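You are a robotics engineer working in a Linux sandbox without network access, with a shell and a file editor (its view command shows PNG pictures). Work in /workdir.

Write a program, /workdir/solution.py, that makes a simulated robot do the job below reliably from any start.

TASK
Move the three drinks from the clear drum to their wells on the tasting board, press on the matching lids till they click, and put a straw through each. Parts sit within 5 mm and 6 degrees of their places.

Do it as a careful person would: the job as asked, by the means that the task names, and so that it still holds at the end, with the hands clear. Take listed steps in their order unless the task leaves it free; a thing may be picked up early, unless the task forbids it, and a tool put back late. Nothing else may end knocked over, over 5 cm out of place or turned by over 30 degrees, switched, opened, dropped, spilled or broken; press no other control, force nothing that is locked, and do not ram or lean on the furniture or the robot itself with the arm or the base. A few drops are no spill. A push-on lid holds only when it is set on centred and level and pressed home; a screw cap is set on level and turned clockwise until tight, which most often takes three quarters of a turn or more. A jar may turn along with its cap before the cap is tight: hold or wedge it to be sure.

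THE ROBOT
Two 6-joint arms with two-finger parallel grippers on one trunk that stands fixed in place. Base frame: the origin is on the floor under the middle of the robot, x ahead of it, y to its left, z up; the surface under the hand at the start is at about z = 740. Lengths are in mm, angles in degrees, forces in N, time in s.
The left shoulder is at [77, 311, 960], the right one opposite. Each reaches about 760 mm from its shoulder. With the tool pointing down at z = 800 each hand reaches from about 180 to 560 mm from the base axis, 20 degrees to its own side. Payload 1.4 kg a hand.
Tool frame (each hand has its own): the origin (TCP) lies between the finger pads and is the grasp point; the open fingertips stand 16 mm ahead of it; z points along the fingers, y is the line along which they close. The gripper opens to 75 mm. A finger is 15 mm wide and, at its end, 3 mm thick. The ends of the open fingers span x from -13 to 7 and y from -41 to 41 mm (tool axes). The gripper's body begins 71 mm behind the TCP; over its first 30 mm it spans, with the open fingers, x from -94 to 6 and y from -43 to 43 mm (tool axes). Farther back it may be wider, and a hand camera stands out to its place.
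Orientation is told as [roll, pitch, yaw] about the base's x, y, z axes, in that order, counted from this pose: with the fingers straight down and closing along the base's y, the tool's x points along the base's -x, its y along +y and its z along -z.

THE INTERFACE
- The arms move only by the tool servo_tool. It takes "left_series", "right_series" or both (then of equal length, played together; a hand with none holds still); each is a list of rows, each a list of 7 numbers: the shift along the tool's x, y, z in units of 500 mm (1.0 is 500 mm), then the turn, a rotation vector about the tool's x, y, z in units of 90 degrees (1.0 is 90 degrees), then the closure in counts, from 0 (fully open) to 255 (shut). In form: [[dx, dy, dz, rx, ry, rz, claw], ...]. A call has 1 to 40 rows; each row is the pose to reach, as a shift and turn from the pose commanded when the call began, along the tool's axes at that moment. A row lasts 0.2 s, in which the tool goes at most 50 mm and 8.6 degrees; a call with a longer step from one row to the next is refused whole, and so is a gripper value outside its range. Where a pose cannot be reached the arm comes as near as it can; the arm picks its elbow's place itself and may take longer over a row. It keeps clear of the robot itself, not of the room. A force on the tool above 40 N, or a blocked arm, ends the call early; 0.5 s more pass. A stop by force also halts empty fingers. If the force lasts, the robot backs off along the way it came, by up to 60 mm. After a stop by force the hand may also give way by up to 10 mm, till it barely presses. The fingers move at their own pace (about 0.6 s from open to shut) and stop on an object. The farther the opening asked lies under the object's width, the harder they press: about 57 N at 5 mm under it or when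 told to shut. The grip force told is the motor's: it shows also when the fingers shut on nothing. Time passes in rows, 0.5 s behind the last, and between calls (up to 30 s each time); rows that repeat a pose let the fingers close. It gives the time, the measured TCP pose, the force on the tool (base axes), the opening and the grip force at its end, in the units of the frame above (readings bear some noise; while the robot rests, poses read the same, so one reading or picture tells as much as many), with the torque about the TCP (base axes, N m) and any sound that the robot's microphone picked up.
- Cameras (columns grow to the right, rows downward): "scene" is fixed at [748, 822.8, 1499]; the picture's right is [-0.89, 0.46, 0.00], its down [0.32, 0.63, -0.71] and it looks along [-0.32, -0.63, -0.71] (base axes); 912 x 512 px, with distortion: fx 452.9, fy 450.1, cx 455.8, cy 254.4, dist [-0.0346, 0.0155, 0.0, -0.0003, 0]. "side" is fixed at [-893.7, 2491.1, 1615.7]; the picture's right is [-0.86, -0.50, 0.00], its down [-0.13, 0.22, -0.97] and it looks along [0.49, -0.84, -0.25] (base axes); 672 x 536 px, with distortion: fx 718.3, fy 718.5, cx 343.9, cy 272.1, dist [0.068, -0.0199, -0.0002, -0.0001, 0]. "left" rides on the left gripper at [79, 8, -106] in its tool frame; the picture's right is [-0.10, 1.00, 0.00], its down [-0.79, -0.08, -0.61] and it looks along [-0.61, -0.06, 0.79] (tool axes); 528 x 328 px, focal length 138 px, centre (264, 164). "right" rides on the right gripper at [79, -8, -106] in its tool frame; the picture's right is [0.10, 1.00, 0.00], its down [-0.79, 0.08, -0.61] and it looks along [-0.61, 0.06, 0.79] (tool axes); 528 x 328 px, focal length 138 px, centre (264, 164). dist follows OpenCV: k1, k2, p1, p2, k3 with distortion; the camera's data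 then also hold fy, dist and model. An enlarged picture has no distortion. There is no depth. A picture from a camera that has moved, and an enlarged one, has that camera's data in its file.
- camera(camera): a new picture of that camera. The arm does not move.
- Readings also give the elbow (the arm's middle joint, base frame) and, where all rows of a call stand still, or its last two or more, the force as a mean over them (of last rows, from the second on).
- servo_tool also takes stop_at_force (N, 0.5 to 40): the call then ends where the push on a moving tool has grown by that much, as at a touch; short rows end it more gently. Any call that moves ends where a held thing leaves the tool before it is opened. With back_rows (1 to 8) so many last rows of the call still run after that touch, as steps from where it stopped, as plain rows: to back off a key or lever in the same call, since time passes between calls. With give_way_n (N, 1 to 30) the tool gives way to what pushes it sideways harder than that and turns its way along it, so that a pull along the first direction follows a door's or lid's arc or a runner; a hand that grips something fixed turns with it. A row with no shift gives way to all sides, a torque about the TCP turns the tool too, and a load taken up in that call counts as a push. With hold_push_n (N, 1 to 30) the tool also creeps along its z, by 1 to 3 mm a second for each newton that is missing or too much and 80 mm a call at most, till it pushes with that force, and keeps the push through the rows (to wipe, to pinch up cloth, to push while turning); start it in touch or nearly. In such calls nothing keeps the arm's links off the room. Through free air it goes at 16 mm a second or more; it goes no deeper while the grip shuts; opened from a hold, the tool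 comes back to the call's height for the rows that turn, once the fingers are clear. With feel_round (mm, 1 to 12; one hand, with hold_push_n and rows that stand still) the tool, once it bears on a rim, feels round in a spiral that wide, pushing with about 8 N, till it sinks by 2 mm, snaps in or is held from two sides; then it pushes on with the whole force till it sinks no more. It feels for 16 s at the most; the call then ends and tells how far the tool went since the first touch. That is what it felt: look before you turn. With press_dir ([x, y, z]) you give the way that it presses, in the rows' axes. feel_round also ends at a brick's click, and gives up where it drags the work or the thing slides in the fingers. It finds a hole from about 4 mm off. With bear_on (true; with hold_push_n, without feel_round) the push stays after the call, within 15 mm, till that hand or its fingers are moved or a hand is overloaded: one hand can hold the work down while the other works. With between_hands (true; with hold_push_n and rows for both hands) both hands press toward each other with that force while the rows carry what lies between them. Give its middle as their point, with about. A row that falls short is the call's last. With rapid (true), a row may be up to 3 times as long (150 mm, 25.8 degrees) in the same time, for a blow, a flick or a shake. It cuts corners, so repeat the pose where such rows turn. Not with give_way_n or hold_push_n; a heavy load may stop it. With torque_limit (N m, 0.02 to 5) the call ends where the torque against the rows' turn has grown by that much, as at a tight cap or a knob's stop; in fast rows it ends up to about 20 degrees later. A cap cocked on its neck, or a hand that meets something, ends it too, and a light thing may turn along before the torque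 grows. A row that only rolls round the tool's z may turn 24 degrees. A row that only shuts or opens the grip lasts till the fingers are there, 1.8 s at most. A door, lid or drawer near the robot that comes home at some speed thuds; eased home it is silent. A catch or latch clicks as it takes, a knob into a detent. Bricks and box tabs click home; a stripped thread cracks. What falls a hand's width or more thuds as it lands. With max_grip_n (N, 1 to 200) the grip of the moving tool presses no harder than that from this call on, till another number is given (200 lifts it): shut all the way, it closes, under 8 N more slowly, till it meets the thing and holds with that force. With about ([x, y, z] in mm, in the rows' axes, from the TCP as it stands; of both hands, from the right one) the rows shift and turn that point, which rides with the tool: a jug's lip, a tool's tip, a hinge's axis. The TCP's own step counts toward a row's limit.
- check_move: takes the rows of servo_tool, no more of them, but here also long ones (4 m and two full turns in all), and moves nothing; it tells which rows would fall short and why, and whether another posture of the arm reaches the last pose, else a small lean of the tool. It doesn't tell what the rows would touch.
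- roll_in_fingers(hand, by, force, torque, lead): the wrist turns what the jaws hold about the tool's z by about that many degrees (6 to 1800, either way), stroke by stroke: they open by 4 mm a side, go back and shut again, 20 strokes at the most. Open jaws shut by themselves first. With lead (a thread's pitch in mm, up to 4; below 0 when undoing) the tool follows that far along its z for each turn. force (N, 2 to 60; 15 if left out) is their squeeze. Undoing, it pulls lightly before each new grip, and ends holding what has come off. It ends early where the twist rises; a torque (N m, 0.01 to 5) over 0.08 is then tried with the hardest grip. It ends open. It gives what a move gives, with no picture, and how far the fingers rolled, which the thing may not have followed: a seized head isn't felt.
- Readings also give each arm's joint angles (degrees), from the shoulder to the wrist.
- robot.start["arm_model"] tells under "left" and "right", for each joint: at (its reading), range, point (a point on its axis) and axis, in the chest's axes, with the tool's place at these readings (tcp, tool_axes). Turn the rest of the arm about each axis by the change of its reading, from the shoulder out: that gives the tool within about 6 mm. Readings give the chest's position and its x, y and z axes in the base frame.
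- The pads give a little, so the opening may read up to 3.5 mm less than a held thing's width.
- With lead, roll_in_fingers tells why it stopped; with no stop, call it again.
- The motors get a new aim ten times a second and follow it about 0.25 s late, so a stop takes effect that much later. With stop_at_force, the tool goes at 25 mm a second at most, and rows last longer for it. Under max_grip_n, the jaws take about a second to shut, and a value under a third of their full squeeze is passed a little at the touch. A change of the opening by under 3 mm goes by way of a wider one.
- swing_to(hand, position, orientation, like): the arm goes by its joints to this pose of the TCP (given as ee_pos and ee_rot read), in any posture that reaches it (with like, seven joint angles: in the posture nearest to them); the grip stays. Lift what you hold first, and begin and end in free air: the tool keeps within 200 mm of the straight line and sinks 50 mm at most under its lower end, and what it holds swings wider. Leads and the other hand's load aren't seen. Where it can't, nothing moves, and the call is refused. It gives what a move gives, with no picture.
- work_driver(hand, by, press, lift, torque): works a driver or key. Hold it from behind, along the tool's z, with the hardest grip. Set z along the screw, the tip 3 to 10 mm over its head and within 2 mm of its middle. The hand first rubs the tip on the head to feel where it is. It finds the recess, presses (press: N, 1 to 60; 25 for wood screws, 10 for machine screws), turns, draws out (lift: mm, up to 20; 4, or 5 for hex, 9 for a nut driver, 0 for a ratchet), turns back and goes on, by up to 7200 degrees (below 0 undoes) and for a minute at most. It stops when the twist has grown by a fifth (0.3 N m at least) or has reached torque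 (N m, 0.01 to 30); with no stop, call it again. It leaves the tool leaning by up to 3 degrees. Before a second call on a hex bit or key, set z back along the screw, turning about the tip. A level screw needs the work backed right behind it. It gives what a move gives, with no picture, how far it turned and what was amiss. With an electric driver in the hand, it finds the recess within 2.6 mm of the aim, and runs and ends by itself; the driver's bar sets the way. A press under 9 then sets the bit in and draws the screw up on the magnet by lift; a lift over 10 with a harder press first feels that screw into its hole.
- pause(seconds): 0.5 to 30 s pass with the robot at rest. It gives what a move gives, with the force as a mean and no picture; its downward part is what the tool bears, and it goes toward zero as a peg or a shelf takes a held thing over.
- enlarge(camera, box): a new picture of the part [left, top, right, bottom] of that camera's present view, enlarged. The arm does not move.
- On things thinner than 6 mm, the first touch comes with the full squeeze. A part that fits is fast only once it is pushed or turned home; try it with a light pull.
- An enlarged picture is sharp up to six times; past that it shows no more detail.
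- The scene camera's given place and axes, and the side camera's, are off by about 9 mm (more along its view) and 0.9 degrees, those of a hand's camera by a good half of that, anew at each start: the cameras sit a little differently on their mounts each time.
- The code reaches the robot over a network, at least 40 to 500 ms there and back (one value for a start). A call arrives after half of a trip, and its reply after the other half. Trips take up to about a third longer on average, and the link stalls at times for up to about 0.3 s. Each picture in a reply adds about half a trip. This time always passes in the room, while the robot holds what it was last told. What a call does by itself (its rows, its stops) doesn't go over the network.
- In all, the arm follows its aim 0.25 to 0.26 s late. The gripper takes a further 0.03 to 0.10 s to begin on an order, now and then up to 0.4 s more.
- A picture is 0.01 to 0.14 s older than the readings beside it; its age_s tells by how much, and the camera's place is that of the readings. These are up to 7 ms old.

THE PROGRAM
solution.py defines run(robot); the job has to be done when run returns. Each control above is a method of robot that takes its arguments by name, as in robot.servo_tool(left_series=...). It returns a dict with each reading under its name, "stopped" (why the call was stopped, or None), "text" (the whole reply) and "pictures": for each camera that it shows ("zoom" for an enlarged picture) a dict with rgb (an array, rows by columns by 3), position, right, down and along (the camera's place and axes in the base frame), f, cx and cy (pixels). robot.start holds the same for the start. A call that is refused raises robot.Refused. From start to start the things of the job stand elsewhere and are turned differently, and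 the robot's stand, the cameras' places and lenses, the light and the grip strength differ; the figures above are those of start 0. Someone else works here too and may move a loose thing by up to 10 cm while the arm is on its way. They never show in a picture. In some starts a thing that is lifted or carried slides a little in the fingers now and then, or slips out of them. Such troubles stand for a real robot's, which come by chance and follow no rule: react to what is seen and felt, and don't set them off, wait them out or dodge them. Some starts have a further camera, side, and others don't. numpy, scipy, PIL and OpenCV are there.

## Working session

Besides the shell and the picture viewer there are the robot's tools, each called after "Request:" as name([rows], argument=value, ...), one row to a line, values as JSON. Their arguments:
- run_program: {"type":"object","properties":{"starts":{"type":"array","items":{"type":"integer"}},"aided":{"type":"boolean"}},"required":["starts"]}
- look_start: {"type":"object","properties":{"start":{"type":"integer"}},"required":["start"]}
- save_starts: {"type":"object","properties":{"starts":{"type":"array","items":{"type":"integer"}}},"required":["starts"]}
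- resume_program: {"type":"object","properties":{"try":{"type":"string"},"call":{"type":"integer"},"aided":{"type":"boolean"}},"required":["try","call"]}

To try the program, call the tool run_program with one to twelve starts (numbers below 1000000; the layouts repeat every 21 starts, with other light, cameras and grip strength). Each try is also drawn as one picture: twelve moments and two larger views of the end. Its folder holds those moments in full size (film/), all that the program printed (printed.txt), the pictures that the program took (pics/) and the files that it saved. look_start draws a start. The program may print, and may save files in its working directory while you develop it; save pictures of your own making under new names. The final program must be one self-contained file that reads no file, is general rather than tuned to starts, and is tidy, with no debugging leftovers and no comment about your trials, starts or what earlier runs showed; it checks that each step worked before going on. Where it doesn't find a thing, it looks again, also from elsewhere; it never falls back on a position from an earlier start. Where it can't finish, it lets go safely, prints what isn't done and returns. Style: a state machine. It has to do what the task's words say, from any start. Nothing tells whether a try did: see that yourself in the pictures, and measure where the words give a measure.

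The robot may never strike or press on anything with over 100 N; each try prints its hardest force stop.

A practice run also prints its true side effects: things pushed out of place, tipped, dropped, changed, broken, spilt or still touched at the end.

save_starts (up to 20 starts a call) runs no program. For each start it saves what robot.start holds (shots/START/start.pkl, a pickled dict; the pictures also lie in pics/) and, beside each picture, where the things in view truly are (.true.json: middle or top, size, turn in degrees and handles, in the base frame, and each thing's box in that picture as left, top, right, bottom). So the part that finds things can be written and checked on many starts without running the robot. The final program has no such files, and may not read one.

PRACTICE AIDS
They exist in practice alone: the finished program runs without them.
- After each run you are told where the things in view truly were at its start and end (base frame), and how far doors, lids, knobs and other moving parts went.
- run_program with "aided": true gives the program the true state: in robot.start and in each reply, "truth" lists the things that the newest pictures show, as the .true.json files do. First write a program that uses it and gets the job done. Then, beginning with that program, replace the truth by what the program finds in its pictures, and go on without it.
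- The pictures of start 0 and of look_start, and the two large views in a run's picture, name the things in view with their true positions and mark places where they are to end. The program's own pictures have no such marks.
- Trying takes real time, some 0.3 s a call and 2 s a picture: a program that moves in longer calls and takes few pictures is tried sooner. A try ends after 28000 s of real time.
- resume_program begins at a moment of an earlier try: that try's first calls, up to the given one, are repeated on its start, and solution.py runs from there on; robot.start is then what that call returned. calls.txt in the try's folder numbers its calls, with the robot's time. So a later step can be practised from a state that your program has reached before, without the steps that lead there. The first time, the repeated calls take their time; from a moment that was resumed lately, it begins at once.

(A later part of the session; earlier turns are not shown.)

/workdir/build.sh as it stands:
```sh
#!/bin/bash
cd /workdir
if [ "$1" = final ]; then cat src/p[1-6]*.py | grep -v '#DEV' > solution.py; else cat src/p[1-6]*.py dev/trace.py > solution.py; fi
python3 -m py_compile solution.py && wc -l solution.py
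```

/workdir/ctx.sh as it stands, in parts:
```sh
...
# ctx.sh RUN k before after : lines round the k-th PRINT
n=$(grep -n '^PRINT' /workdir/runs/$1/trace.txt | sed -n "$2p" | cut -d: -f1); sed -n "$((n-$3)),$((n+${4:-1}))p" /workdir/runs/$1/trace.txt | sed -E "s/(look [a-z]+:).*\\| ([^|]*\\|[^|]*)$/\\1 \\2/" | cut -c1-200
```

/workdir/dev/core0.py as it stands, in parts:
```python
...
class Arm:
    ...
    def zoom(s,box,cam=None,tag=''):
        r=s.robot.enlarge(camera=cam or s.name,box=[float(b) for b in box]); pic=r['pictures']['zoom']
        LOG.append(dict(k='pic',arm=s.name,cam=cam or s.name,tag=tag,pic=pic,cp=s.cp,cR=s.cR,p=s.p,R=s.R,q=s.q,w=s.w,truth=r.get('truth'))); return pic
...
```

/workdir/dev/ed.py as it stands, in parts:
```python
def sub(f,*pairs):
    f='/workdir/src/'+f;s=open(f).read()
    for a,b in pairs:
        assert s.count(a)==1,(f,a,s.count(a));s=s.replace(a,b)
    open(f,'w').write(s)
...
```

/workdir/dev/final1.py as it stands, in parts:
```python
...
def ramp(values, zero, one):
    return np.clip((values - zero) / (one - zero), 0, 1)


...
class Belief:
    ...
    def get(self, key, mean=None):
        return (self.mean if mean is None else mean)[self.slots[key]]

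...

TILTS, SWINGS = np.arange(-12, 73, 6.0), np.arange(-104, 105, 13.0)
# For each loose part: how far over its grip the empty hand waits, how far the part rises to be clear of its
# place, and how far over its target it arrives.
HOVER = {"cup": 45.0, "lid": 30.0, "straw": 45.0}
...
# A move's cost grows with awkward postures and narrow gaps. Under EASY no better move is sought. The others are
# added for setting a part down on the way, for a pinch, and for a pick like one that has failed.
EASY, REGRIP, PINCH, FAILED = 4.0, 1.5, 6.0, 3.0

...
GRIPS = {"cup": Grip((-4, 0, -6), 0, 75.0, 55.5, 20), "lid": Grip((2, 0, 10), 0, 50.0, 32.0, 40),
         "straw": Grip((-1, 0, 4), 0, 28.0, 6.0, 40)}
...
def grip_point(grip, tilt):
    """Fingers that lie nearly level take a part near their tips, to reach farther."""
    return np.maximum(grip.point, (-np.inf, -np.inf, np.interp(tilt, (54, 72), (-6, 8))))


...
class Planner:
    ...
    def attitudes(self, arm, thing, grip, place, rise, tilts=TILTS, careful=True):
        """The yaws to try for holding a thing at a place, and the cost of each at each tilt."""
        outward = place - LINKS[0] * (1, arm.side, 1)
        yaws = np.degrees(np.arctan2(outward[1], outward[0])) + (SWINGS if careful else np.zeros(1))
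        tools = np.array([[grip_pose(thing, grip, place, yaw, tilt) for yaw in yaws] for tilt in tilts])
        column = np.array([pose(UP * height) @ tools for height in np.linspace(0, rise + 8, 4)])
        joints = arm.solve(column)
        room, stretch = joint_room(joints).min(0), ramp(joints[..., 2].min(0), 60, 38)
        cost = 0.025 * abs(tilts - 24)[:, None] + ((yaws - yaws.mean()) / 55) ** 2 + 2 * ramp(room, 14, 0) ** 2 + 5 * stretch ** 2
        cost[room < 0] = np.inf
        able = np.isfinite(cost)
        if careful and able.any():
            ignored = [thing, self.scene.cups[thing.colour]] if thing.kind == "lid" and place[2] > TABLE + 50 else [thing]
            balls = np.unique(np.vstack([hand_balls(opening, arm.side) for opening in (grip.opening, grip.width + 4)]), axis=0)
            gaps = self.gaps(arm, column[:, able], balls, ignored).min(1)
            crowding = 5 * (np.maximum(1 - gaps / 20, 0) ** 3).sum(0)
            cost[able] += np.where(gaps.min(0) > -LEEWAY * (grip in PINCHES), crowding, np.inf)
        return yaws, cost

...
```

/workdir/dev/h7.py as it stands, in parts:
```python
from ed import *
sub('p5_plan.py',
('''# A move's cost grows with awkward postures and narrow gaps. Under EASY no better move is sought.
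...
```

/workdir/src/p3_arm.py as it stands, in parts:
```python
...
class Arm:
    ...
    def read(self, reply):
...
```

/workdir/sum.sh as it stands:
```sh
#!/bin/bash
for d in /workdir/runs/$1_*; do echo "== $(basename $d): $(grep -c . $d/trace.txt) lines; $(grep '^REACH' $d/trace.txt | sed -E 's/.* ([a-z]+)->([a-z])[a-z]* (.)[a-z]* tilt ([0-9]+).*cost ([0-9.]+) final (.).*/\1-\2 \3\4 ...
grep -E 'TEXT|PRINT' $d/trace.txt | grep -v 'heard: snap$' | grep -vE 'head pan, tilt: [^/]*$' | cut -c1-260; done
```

View /workdir/runs/038_start10517/film.png

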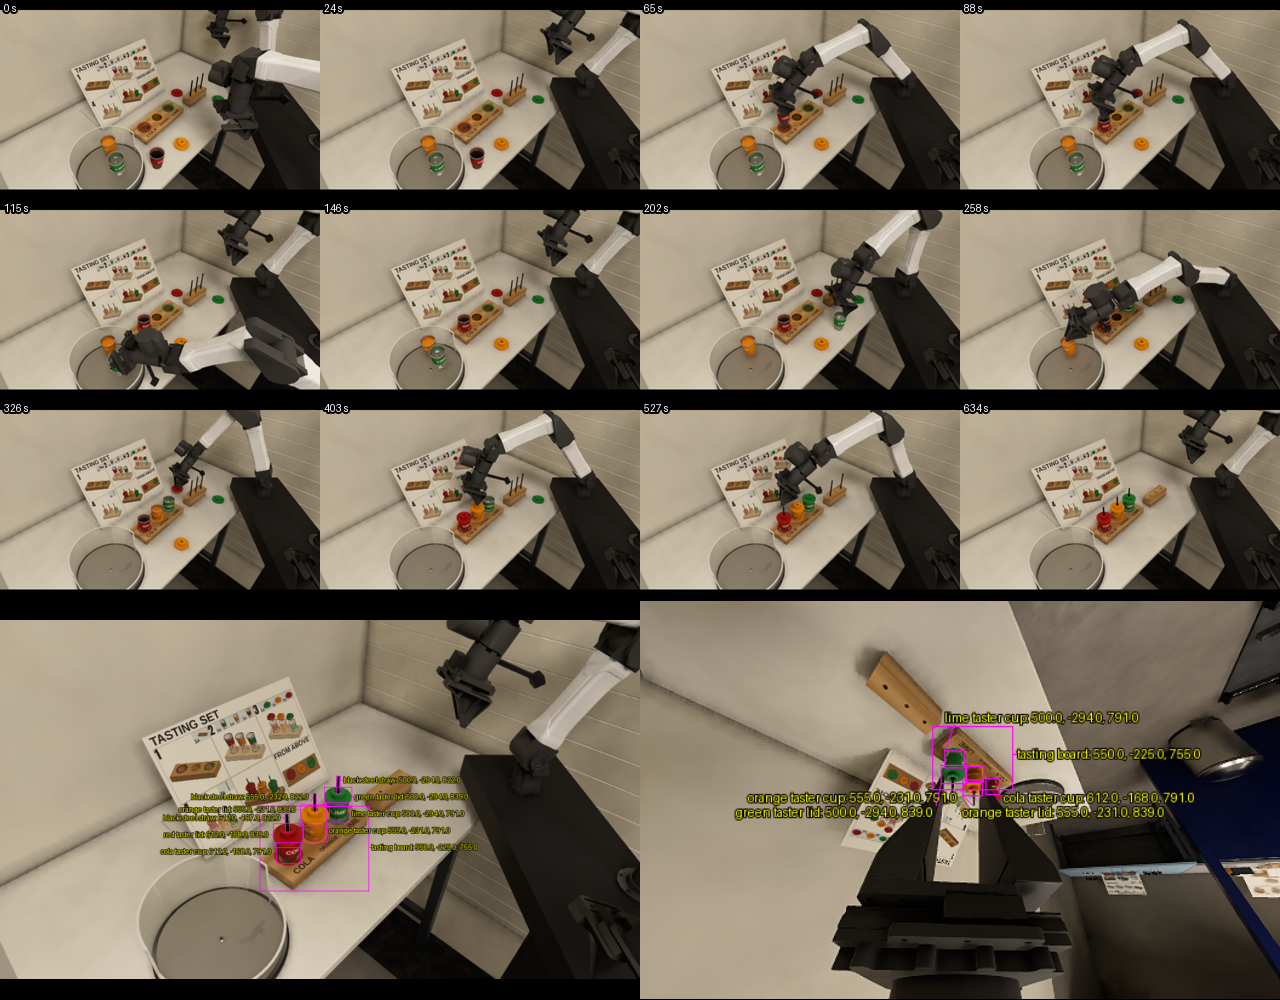

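```bash
cd /workdir && ls runs/038_start10517/pics | grep png | sed -n '28,50p' | tr '\n' ' '; grep -n enlarge runs/038_start10517/calls.txt | awk '{print $1}' | cut -d: -f1 | sed -n '1,45p' | tr '\n' ' '; python3 - <<'E'
from PIL import Image,ImageDraw
import glob
d='/workdir/runs/038_start10517/'
calls=[int(l.split()[0]) for l in open(d+'calls.txt') if 'enlarge' in l];pics=sorted(glob.glob(d+'pics/*zoom.png'));print(len(calls),len(pics))
P=dict(zip(calls,pics))
ims=[(str(c),Image.open(P[c]).convert('RGB')) for c in (75,78,85,104)]
for f in ('05_146s','11_634s'):
    im=Image.open(d+f'film/{f}.png').convert('RGB');w,h=im.size;ims.append((f,im.crop((int(w*.17),int(h*.6),int(w*.57),h))))
out=Image.new('RGB',(1360,3*410))
for k,(n,im) in enumerate(ims):
    im=im.resize((680,int(680*im.size[1]/im.size[0])),Image.BICUBIC);ImageDraw.Draw(im).text((5,5),n,fill=(255,255,0));out.paste(im,(680*(k%2),410*(k//2)))
out.save('/workdir/pics/a.png')
E
```

```text
047_zoom.png 053_zoom.png 054_zoom.png 057_zoom.png 058_zoom.png 061_zoom.png 062_zoom.png 065_zoom.png 067_zoom.png 071_zoom.png 074_zoom.png 079_zoom.png 080_zoom.png 081_zoom.png 082_zoom.png 084_zoom.png 087_zoom.png 091_zoom.png 095_zoom.png 101_zoom.png 102_zoom.png 104_zoom.png 106_zoom.png 1 2 4 5 7 8 9 11 12 15 17 18 19 23 24 25 26 28 30 33 35 36 37 38 43 44 47 48 50 51 53 55 58 60 64 65 66 67 69 71 75 78 83 84 85 223 223
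```

View /workdir/pics/a.png

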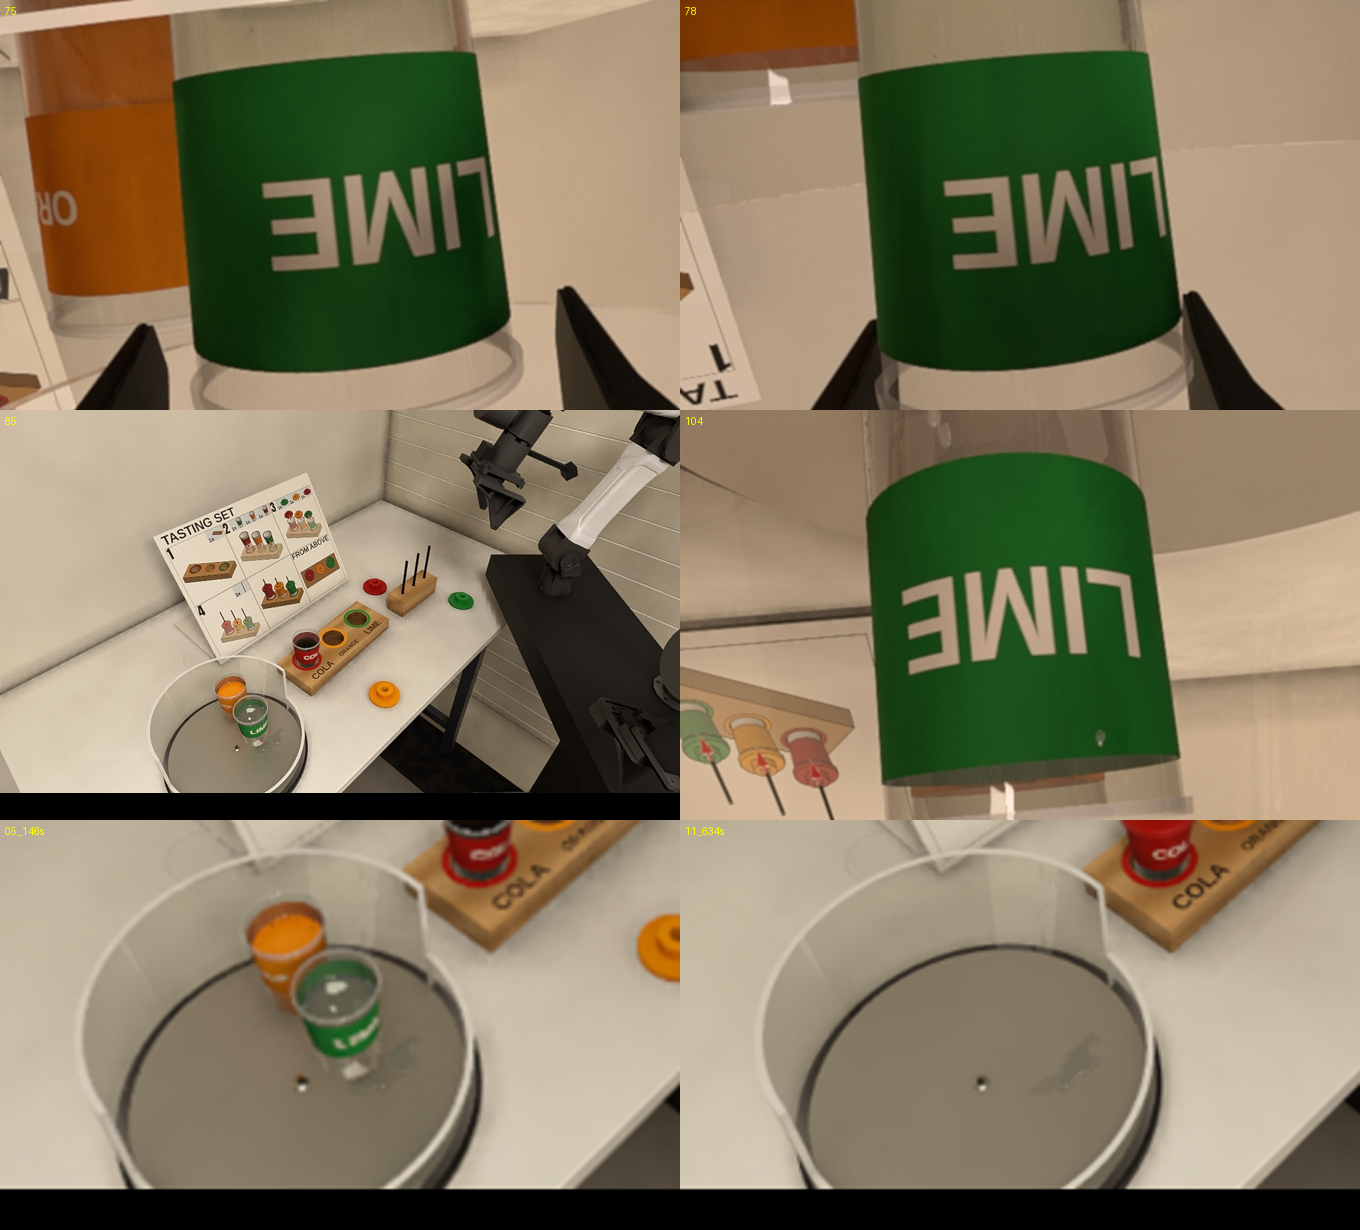

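```bash
cd /workdir && ./build.sh && grep -h '^REACH' runs/0{25,26,27,28,29,30,31,32,33,34,35}_*/trace.txt | grep cup | grep -oE 'tilt [0-9]+' | sort | uniq -c | sort -k3 -n | tr '\n' ';'
```

```text
1692 solution.py
      1 tilt 6;      5 tilt 12;     19 tilt 18;    155 tilt 24;     29 tilt 30;     23 tilt 36;     18 tilt 42;      9 tilt 66;     10 tilt 72;grep: runs/030_*/trace.txt: No such file or directory
grep: runs/031_*/trace.txt: No such file or directory
```

Request:
run_program(starts=[10517,10503,10515], aided=true)

```text
start 10517: the program ran to its end; ended at 664 s after 474 calls; force stops 0; side effects: none; picture: runs/039_start10517/film.png
truly, at the start (base frame, mm): tasting board middle [550.0, -225.0, 755.0], turned -131.0 degrees; cola taster cup middle [557.0, 4.0, 783.0], turned -120.0 degrees; black steel straw middle [385.0, -364.0, 816.0], turned -135.0 degrees; orange taster cup middle [744.0, -44.0, 797.0], turned 135.0 degrees; black steel straw middle [354.0, -396.0, 816.0], turned -135.0 degrees; lime taster cup middle [701.0, 38.0, 797.0], turned -138.0 degrees; black steel straw middle [322.0, -428.0, 816.0], turned -135.0 degrees; red taster lid middle [444.0, -448.0, 750.0], turned -71.0 degrees; orange taster lid middle [452.0, -94.0, 750.0], turned 142.0 degrees; green taster lid middle [226.0, -389.0, 750.0], turned -109.0 degrees
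truly, at the end (base frame, mm): tasting board middle [549.0, -224.0, 755.0], turned -132.0 degrees; cola taster cup middle [611.0, -167.0, 791.0], turned -138.0 degrees; black steel straw middle [555.0, -230.0, 822.0], turned -116.0 degrees; orange taster cup middle [555.0, -231.0, 791.0], turned 121.0 degrees; black steel straw middle [611.0, -167.0, 822.0], turned -89.0 degrees; lime taster cup middle [499.0, -294.0, 791.0], turned -168.0 degrees; black steel straw middle [499.0, -294.0, 822.0], turned -107.0 degrees; red taster lid middle [611.0, -167.0, 839.0], turned -74.0 degrees; orange taster lid middle [555.0, -231.0, 839.0], turned 122.0 degrees; green taster lid middle [499.0, -294.0, 839.0], turned -24.0 degrees
check: the lime cup does not sit as it should
Done: three drinks in their wells, with lids and straws.

start 10503: the program ran to its end; ended at 621 s after 443 calls; force stops 0; side effects: none; picture: runs/039_start10503/film.png
truly, at the start (base frame, mm): tasting board middle [576.0, -283.0, 755.0], turned 42.0 degrees; cola taster cup middle [761.0, 95.0, 797.0], turned 123.0 degrees; black steel straw middle [385.0, -364.0, 816.0], turned -135.0 degrees; orange taster cup middle [537.0, 37.0, 783.0], turned 12.0 degrees; black steel straw middle [354.0, -396.0, 816.0], turned -135.0 degrees; lime taster cup middle [491.0, -47.0, 783.0], turned 126.0 degrees; black steel straw middle [322.0, -428.0, 816.0], turned -135.0 degrees; red taster lid middle [274.0, -379.0, 750.0], turned -108.0 degrees; orange taster lid middle [382.0, -285.0, 750.0], turned 135.0 degrees; green taster lid middle [229.0, -493.0, 750.0], turned -71.0 degrees
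truly, at the end (base frame, mm): tasting board middle [575.0, -283.0, 755.0], turned 42.0 degrees; cola taster cup middle [505.0, -334.0, 791.0], turned 57.0 degrees; black steel straw middle [506.0, -333.0, 822.0], turned -128.0 degrees; orange taster cup middle [568.0, -276.0, 791.0], turned -19.0 degrees; black steel straw middle [568.0, -276.0, 822.0], turned -110.0 degrees; lime taster cup middle [632.0, -220.0, 791.0], turned 104.0 degrees; black steel straw middle [633.0, -220.0, 822.0], turned -99.0 degrees; red taster lid middle [505.0, -334.0, 839.0], turned -25.0 degrees; orange taster lid middle [568.0, -276.0, 839.0], turned 175.0 degrees; green taster lid middle [632.0, -220.0, 839.0], turned 29.0 degrees
Done: three drinks in their wells, with lids and straws.

start 10515: the program ran to its end; ended at 539 s after 415 calls; force stops 0; side effects: none; picture: runs/039_start10515/film.png
truly, at the start (base frame, mm): tasting board middle [354.0, 67.0, 755.0], turned 90.0 degrees; cola taster cup middle [241.0, 212.0, 783.0], turned -67.0 degrees; black steel straw middle [380.0, -135.0, 816.0], turned -90.0 degrees; orange taster cup middle [384.0, 348.0, 797.0], turned 99.0 degrees; black steel straw middle [380.0, -180.0, 816.0], turned -90.0 degrees; lime taster cup middle [301.0, 402.0, 797.0], turned -176.0 degrees; black steel straw middle [380.0, -225.0, 816.0], turned -90.0 degrees; red taster lid middle [242.0, -44.0, 750.0], turned -156.0 degrees; orange taster lid middle [470.0, -147.0, 750.0], turned 98.0 degrees; green taster lid middle [356.0, -312.0, 750.0], turned -136.0 degrees; tasting leaflet middle [571.0, 139.0, 873.0], turned -101.0 degrees
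truly, at the end (base frame, mm): tasting board middle [354.0, 67.0, 755.0], turned 90.0 degrees; cola taster cup middle [346.0, -18.0, 791.0], turned -63.0 degrees; black steel straw middle [343.0, 152.0, 822.0], turned -68.0 degrees; orange taster cup middle [344.0, 67.0, 791.0], turned 101.0 degrees; black steel straw middle [345.0, -18.0, 822.0], turned -64.0 degrees; lime taster cup middle [343.0, 153.0, 791.0], turned 132.0 degrees; black steel straw middle [345.0, 68.0, 822.0], turned -50.0 degrees; red taster lid middle [346.0, -18.0, 839.0], turned 170.0 degrees; orange taster lid middle [344.0, 67.0, 839.0], turned 92.0 degrees; green taster lid middle [343.0, 153.0, 839.0], turned -73.0 degrees; tasting leaflet middle [571.0, 139.0, 873.0], turned -101.0 degrees
Done: three drinks in their wells, with lids and straws.
```

```bash
cd /workdir && cp dev/final1.py solution.py && ./sum.sh 039 | cut -c1-170; n=$(grep -n '^REACH.*lime cup' runs/039_start10517/trace.txt | head -1 | cut -d: -f1); sed -n "$n,$((n+66))p" runs/039_start10517/trace.txt | grep -v SLID | sed -E "s/(look [a-z]+:).*\\| ([^|]*\\|[^|]*)$/\\1 \\2/" | cut -c1-190
```

```text
== 039_start10503: 502 lines; cg r36 0.6|co r36 0.6|cr l72 5.9*|cr r18 0.5|lg r30 3.0|lo r42 2.7|lr r48 3.8|sg r42 1.1|so r30 0.3|sr r24 0.0|
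PRINT Done: three drinks in their wells, with lids and straws.
== 039_start10515: 472 lines; cg l24 0.0|co l24 1.0|cr l18 0.6|lg r30 1.5|lo r24 2.0|lr r24 1.4|sg l30 0.4|so r24 0.1|sr r24 0.0|
PRINT Done: three drinks in their wells, with lids and straws.
== 039_start10517: 601 lines; cr r36 0.7|cg l72 3.6|cg r24 0.0|co r66 20.9|lr r36 2.3|lo r24 1.4|lg r6 3.4|sr r48 1.3|so r36 0.6|sg r24 0.0|
PRINT check: the lime cup does not sit as it should
PRINT Done: three drinks in their wells, with lids and straws.
REACH call 74 t 142.9 lime cup->green left tilt 72.0 yaws -22 -54 cost 3.6 final True
  75 reset_aim  grip-part [-443.   250.1  204. ] w 75.0
  76 travel left [675.7  45.6 878.1] grip-part [-1.4  0.2 38.9] w 75.0
  78 look left:  (1 ok)
  78 look scene:  (5 ok)
  79 look right:  (5 ok)
GRASP call 79 t 150.4 
  80 look left: lime cup True 0.87 0.89 16 n114 err[-16.3   4.4   0.4] tilt 0.3/0 
  81 glide  grip-part [-0.2 -0.7 31.5] w 75.0
  82 look left: lime cup True 0.99 1.00 2 n114 err[-16.2   4.4   0.4] tilt 0.3/0 
  83 glide  grip-part [-1.1 -0.6 -2.7] w 75.0
  84 look left: lime cup True 1.00 1.00 1 n112 err[-16.2   4.4   0.4] tilt 0.3/0 
  84 poise True grip-part [-1.4 -0.7 -3. ] w 75.0
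  85 grip 0 grip-part [-1.3 -0.7 -2.9] w 55.4
  86 glide  part-target [201.6 332.   58.1] lean 1.2 w 55.3
  87 look left: lime cup True 1.00 1.00 0 n113 err[-15.4   3.7   1.4] tilt 1.3/1 
BRING call 87 t 161.8 
  88 travel left [ 481.8 -284.7  875. ] part-target [-0.6 -0.1 44.7] lean 0.3 w 55.2
  90 look left:  (3 ok)
  90 look scene:  (2 ok)
  91 look right: board False 0.47 0.49 1 n177 (4 ok)
ENTER call 91 t 168.1 
  92 look left: board True 0.78 0.92 5 n154 err[-12.4   1.8   0.2] tilt 0.2/0 | lime cup True 0.98 0.92 0 n113 err[-11.1  -0.1   0.4] tilt 0.6/0 
  93 look scene: board True 0.89 0.85 1 n276 err[-12.2   1.7   0.2] tilt 0.2/0 | lime cup True 0.90 1.00 3 n28 err[-11.7   0.4   0.2] tilt 0.8/0 
  101 poise False part-target [ 1.7 -2.1 30.6] lean 0.4 w 55.2
  102 look left: board True 0.74 0.90 2 n172 err[-12.1   1.6   0.2] tilt 0.2/0 | lime cup True 0.98 0.97 0 n113 err[-11.3   0.2   0.7] tilt 0.5/1 
  103 look scene: board True 0.89 0.86 0 n271 err[-12.    1.6   0.2] tilt 0.2/0 | lime cup True 0.78 0.93 2 n28 err[-11.8   0.6   0.6] tilt 0.3/1 
  103 poise True part-target [ 0.9 -1.6 30.3] lean 0.3 w 55.2
  104 lower  part-target [-0.6  0.8 18.2] lean 0.7 w 55.2
  105 lower  part-target [-1.9  2.6  8.6] lean 1.3 w 55.2
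  106 look left: board True 0.53 0.80 1 n206 err[-12.    1.7   0.2] tilt 0.2/0 | lime cup True 0.97 0.97 1 n113 err[-11.5   0.6   0.1] tilt 1.3/1 
  107 look scene: board True 0.88 0.82 1 n251 err[-12.    1.8   0.2] tilt 0.2/0 | lime cup True 0.60 0.74 0 n31 err[-11.7   0.6   0.2] tilt 1.3/1 
SINK call 107 t 186.5 
  108 glide  part-target [0.7 1.8 4.5] lean 0.2 w 55.2
  109 look left: board True 0.41 0.59 9 n211 err[-11.9   0.9   0.2] tilt 0.2/0 | lime cup True 0.95 0.99 1 n113 err[-10.    1.    0.3] tilt 0.5/1 
  109 poise True part-target [0.7 0.4 4. ] lean 0.5 w 55.2
  110 lower  part-target [0.3 0.8 1.3] lean 0.3 w 55.2
  111 lower  part-target [-0.3  0.5  0.2] lean 0.3 w 55.2
  112 look left: board True 0.31 0.53 6 n213 err[-12.1   0.9   0.2] tilt 0.2/0 | lime cup True 0.97 0.96 1 n113 err[-10.4  -0.1   0.9] tilt 0.6/1 
LET_GO call 112 t 193.4 
  113 grip 75.0 grip-part [-0.3  1.6 -2. ] w 75.0
  114 glide  grip-part [ 0.1  0.2 51.1] w 75.0
CHECK call 114 t 198.0 
  115 look left: board True 0.89 0.91 2 n54 err[-12.    0.8   0.2] tilt 0.2/0 | lime cup True 0.64 0.61 24 n113 err[-10.6  -1.7  -2.9] tilt 6.7/0 
  116 travel left [ 240.   289.1 1052. ] grip-part [-245.2  587.   215.4] w 75.0
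  117 look scene: board True 0.88 0.84 1 n270 err[-12.    0.8   0.2] tilt 0.2/0 | lime cup True 0.63 0.54 26 n115 err[-12.5  -0.6  -1.8] tilt 6.1/0 
CHECK lime cup [-1.   0.1 -2.1] 6.1
PRINT check: the lime cup does not sit as it should
   trouble pics 118 119
RECOVER call 119 t 204.9 
  120 grip 75.0 grip-part [-243.3  585.6  214.2] w 75.0
SURVEY call 120 t 207.1 
  124 travel left [ 371.   129.5 1058. ]  w 75.0
  126 travel left [ 240.7  290.2 1050.3]  w 75.0
  127 travel right [ 370.7 -129.8 1057.4]  w 74.5
  129 travel right [ 239.5 -290.8 1050.6]  w 74.5
  129 look scene:  (5 ok)
  129 look left:  (3 ok)
  129 look right:  (5 ok)
  129 look left:  (4 ok)
  129 look right:  (2 ok)
   peak orange cup [730. -40. 740.] 0 1.3
     seen [True, None, None, None, False]
CHOOSE call 129 t 221.0 
REACH call 130 t 221.0 lime cup->green right tilt 24.0 yaws 1 1 cost 0.0 final True
  131 reset_aim  grip-part [-247.6    2.   223.4] w 74.5
  132 travel right [ 486.1 -292.4  869.6] grip-part [-1.1  0.1 42.5] w 74.5
```

```bash
cd /workdir && cmp solution.py dev/final1.py && cat > solution.py <<'E'
import numpy as np
from scipy.spatial.transform import Rotation as Ro
def run(robot):
    def show(tag,r):
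        t=robot.camera(camera='left').get('truth') or []
        print(tag,r['t'] if 't' in r else None,r.get('left_ee_pos'),r.get('left_ee_rot'),'w',r.get('left_grip_width'),'f',r.get('left_finger_force'),r.get('stopped'),[(x['centre'],x.get('tilt')) for x in t if 'lime' in x['name']])
    r=robot.pause(seconds=0.5);show('start',r)
    def go(tag,steps):
        nonlocal r
        R=Ro.from_euler('xyz',r['left_ee_rot'],degrees=True).as_matrix()@np.diag([-1,1,-1])
        r=robot.servo_tool(left_series=[[*(R.T@p/500),0,0,0,255] for p in np.cumsum(steps,0)]);show(tag,r)
    go('up',[(0,0,18)]*7)
    go('side',[(-15,-20,0)]*5)
    go('bob',([(0,0,20)]*2+[(0,0,-20)]*2)*3)
    go('back',[(15,20,0)]*5)
E
```

```text
(no output)
```

Request:
resume_program(try="038_start10517", call=78, aided=true)

```text
start 10517: the program ran to its end; ended at 129 s after 10 calls; force stops 0; side effects: none; picture: runs/040_start10517/film.png
truly, at the start (base frame, mm): tasting board middle [550.0, -225.0, 755.0], turned -131.0 degrees; cola taster cup middle [557.0, 4.0, 783.0], turned -120.0 degrees; black steel straw middle [385.0, -364.0, 816.0], turned -135.0 degrees; orange taster cup middle [744.0, -44.0, 797.0], turned 135.0 degrees; black steel straw middle [354.0, -396.0, 816.0], turned -135.0 degrees; lime taster cup middle [701.0, 38.0, 797.0], turned -138.0 degrees; black steel straw middle [322.0, -428.0, 816.0], turned -135.0 degrees; red taster lid middle [444.0, -448.0, 750.0], turned -71.0 degrees; orange taster lid middle [452.0, -94.0, 750.0], turned 142.0 degrees; green taster lid middle [226.0, -389.0, 750.0], turned -109.0 degrees
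truly, at the end (base frame, mm): tasting board middle [550.0, -225.0, 755.0], turned -131.0 degrees; cola taster cup middle [612.0, -167.0, 791.0], turned -139.0 degrees; black steel straw middle [385.0, -364.0, 816.0], turned -135.0 degrees; orange taster cup middle [744.0, -44.0, 797.0], turned 135.0 degrees; black steel straw middle [354.0, -396.0, 816.0], turned -135.0 degrees; lime taster cup middle [706.0, 32.0, 797.0], turned -139.0 degrees; black steel straw middle [322.0, -428.0, 816.0], turned -135.0 degrees; red taster lid middle [444.0, -448.0, 750.0], turned -71.0 degrees; orange taster lid middle [452.0, -94.0, 750.0], turned 142.0 degrees; green taster lid middle [226.0, -389.0, 750.0], turned -109.0 degrees
start 118.8 [690.4, 33.7, 911.3] [5.3, -76.2, -27.7] w 55.2 f 16.5 None [([704.0, 37.0, 849.0], 1)]
up 121.4 [692.2, 34.0, 1022.5] [5.4, -76.7, -27.9] w 36.5 f 0.1 stopped in row 7 (left hand): the held thing left the tool; the commanded pose is now the measured one [([706.0, 32.0, 797.0], 0)]
side 123.6 [619.7, -69.6, 999.9] [9.3, -74.6, -32.7] w 0.0 f 18.4 None [([706.0, 32.0, 797.0], 0)]
bob 126.8 [615.7, -66.9, 1013.2] [9.1, -74.7, -32.4] w 0.0 f 18.4 None [([706.0, 32.0, 797.0], 0)]
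back 128.6 [690.3, 38.5, 1040.1] [4.7, -79.5, -25.5] w 0.0 f 18.5 None [([706.0, 32.0, 797.0], 0)]
```

```bash
cd /workdir && python3 - <<'E'
s=open('solution.py').read();i=s.index("    go('up'")
s=s[:i]+"""    for k in range(2): r=robot.pause(seconds=1);show('still',r)
    for k in range(8):
        go('up',[(0,0,18)])
        if r['stopped']: break
"""
open('solution.py','w').write(s)
E
```

```text
(no output)
```

Request:
resume_program(try="038_start10517", call=78, aided=true)

```text
start 10517: the program ran to its end; ended at 126 s after 12 calls; force stops 0; side effects: spilled 98 ml or g; something was spilt; picture: runs/041_start10517/film.png
truly, at the start (base frame, mm): tasting board middle [550.0, -225.0, 755.0], turned -131.0 degrees; cola taster cup middle [557.0, 4.0, 783.0], turned -120.0 degrees; black steel straw middle [385.0, -364.0, 816.0], turned -135.0 degrees; orange taster cup middle [744.0, -44.0, 797.0], turned 135.0 degrees; black steel straw middle [354.0, -396.0, 816.0], turned -135.0 degrees; lime taster cup middle [701.0, 38.0, 797.0], turned -138.0 degrees; black steel straw middle [322.0, -428.0, 816.0], turned -135.0 degrees; red taster lid middle [444.0, -448.0, 750.0], turned -71.0 degrees; orange taster lid middle [452.0, -94.0, 750.0], turned 142.0 degrees; green taster lid middle [226.0, -389.0, 750.0], turned -109.0 degrees
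truly, at the end (base frame, mm): tasting board middle [550.0, -225.0, 755.0], turned -131.0 degrees; cola taster cup middle [612.0, -167.0, 791.0], turned -139.0 degrees; black steel straw middle [385.0, -364.0, 816.0], turned -135.0 degrees; orange taster cup middle [744.0, -44.0, 797.0], turned 135.0 degrees; black steel straw middle [354.0, -396.0, 816.0], turned -135.0 degrees; lime taster cup middle [677.0, 32.0, 779.0], turned -60.0 degrees; black steel straw middle [322.0, -428.0, 816.0], turned -135.0 degrees; red taster lid middle [444.0, -448.0, 750.0], turned -71.0 degrees; orange taster lid middle [452.0, -94.0, 750.0], turned 142.0 degrees; green taster lid middle [226.0, -389.0, 750.0], turned -109.0 degrees; tasting leaflet middle [727.0, -392.0, 873.0], turned -133.0 degrees
start 118.8 [690.3, 33.8, 911.2] [5.3, -76.2, -27.7] w 55.2 f 15.7 None [([704.0, 37.0, 849.0], 1)]
still 120.6 [690.3, 33.8, 911.3] [5.3, -76.2, -27.7] w 55.2 f 16.0 None [([704.0, 37.0, 849.0], 1)]
still 122.4 [690.3, 33.8, 911.4] [5.3, -76.3, -27.7] w 55.2 f 15.9 None [([704.0, 37.0, 849.0], 1)]
up 123.3 [688.7, 34.7, 909.5] [5.0, -75.4, -27.5] w 55.2 f 16.1 None [([701.0, 38.0, 845.0], 0)]
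up 124.3 [685.4, 35.4, 913.9] [4.6, -74.0, -27.1] w 55.2 f 16.4 None [([697.0, 39.0, 852.0], 1)]
up 125.3 [687.5, 34.8, 925.6] [4.8, -75.2, -27.3] w 44.2 f 0.2 stopped in row 1 (left hand): the held thing left the tool; the commanded pose is now the measured one [([676.0, 32.0, 779.0], 84)]
```

```bash
cd /workdir && cp dev/final1.py solution.py && cp -r src dev/src_v5 && cd dev && python3 pl1.py 3 17 && cat > i3.py <<'E'
from ed import *
sub('p5_plan.py',("""        cost[room < 0] = np.inf
""","""        if grip == GRIPS["cup"]:
            cost += SHALLOW * ramp(tilts, *LEVEL_TILTS)[:, None]
        cost[room < 0] = np.inf
"""),
("np.interp(tilt, (54, 72), (-6, 8))","np.interp(tilt, LEVEL_TILTS, (-6, 8))"),
("""np.arange(-104, 105, 13.0)
""","""np.arange(-104, 105, 13.0)
LEVEL_TILTS = 54.0, 72.0  # over this range, the grip moves out to the fingertips
"""),
("""# added for setting a part down on the way, for a pinch, and for a pick like one that has failed.
EASY, REGRIP, PINCH, FAILED = 4.0, 1.5, 6.0, 3.0""","""# added for setting a part down on the way, for a cup held by the fingertips, for a pinch, and for a pick like
# one that has failed.
EASY, REGRIP, SHALLOW, PINCH, FAILED = 4.0, 1.5, 1.5, 6.0, 3.0"""))
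E
python3 i3.py && (python3 pl1.py 3 17 0 2 4 6 8 10 12 14 16 > /tmp/a & python3 pl1.py 1 5 7 9 11 13 15 18 19 20 > /tmp/b; wait; cat /tmp/a /tmp/b | sed -E 's/\| l[rog].*(NO.*)/\1/; s/\| l[rog].*//')
```

```text
3 cg R36 0.6 | co R36 0.7 | cr* L72 5.8 | cr R18 0.5 | lg R36 2.5 | lo R42 2.6 | lr R42 3.5 | sg R48 1.3 | so R36 0.6 | sr R24 0.0 8
17 cr R36 0.6 | cg* L66 3.6 | cg R24 0.0 | coP R66 20.7 | lr R36 2.3 | lo R24 1.2 | lg R12 2.6 | sr R48 1.3 | so R30 0.6 | sg R24 0.0 23
3 cg R36 0.6 | co R36 0.7 | cr* L72 8.8 | cr R18 0.5 
17 cr R36 0.6 | cg* L66 5.6 | cg R24 0.0 | coP R66 20.7 
0 cr L30 0.4 | cg L24 0.0 | coP L30 6.8 
2 cr L30 0.3 | cg L24 0.0 | co L24 0.1 
4 cr L24 0.1 | co L24 0.6 | cg L30 1.2 
6 cr L36 0.7 | co L24 0.1 | cg L24 0.2 
8 cg L24 0.0 | co L24 0.5 | cr L24 0.0 
10 cr L18 1.2 | co L18 1.1 | cg L24 0.3 
12 cr L24 0.1 | co L36 0.8 | cg L24 0.8 
14 cg L24 0.7 | co L42 1.6 | cr L24 0.2 
16 cr L42 3.6 | cg L24 0.3 | co L42 3.3 
1 cr L36 0.8 | co L24 0.0 | cg L24 0.0 
5 cr L24 0.4 | co L24 0.0 | cg L24 0.6 
7 cg L24 0.1 | cr L24 0.0 | co L6 2.1 
9 cr L24 0.2 | co L18 3.6 | cg L24 0.1 
11 cr L24 0.5 | cg L24 0.0 | coP L30 6.8 
13 cg L42 1.4 | co L24 0.2 | cr L42 1.5 
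15 cg L24 0.0 | co L30 1.1 | cr L18 0.4 
18 cr L30 0.3 | co L24 0.7 | cg L24 1.6 
19 cg L24 0.0 | co L24 0.2 | cr L30 0.4 
20 cr L24 0.1 | cg L24 0.0 | coP L42 7.9 
```

```bash
cd /workdir && ./build.sh final && cp solution.py dev/final2.py && diff dev/final1.py solution.py; grep -c -i -E 'inject|note_|#DEV|truth|pickle|open\(' solution.py; md5sum solution.py
```

```text
1615 solution.py
1053a1054
> LEVEL_TILTS = 54.0, 72.0  # over this range, the grip moves out to the fingertips
1065,1066c1066,1068
< # added for setting a part down on the way, for a pinch, and for a pick like one that has failed.
< EASY, REGRIP, PINCH, FAILED = 4.0, 1.5, 6.0, 3.0
---
> # added for setting a part down on the way, for a cup held by the fingertips, for a pinch, and for a pick like
> # one that has failed.
> EASY, REGRIP, SHALLOW, PINCH, FAILED = 4.0, 1.5, 1.5, 6.0, 3.0
1082c1084
<     return np.maximum(grip.point, (-np.inf, -np.inf, np.interp(tilt, (54, 72), (-6, 8))))
---
>     return np.maximum(grip.point, (-np.inf, -np.inf, np.interp(tilt, LEVEL_TILTS, (-6, 8))))
1135a1138,1139
>         if grip == GRIPS["cup"]:
>             cost += SHALLOW * ramp(tilts, *LEVEL_TILTS)[:, None]
0
291115acda79e6340d93fff4b2b9e1c1  solution.py
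```

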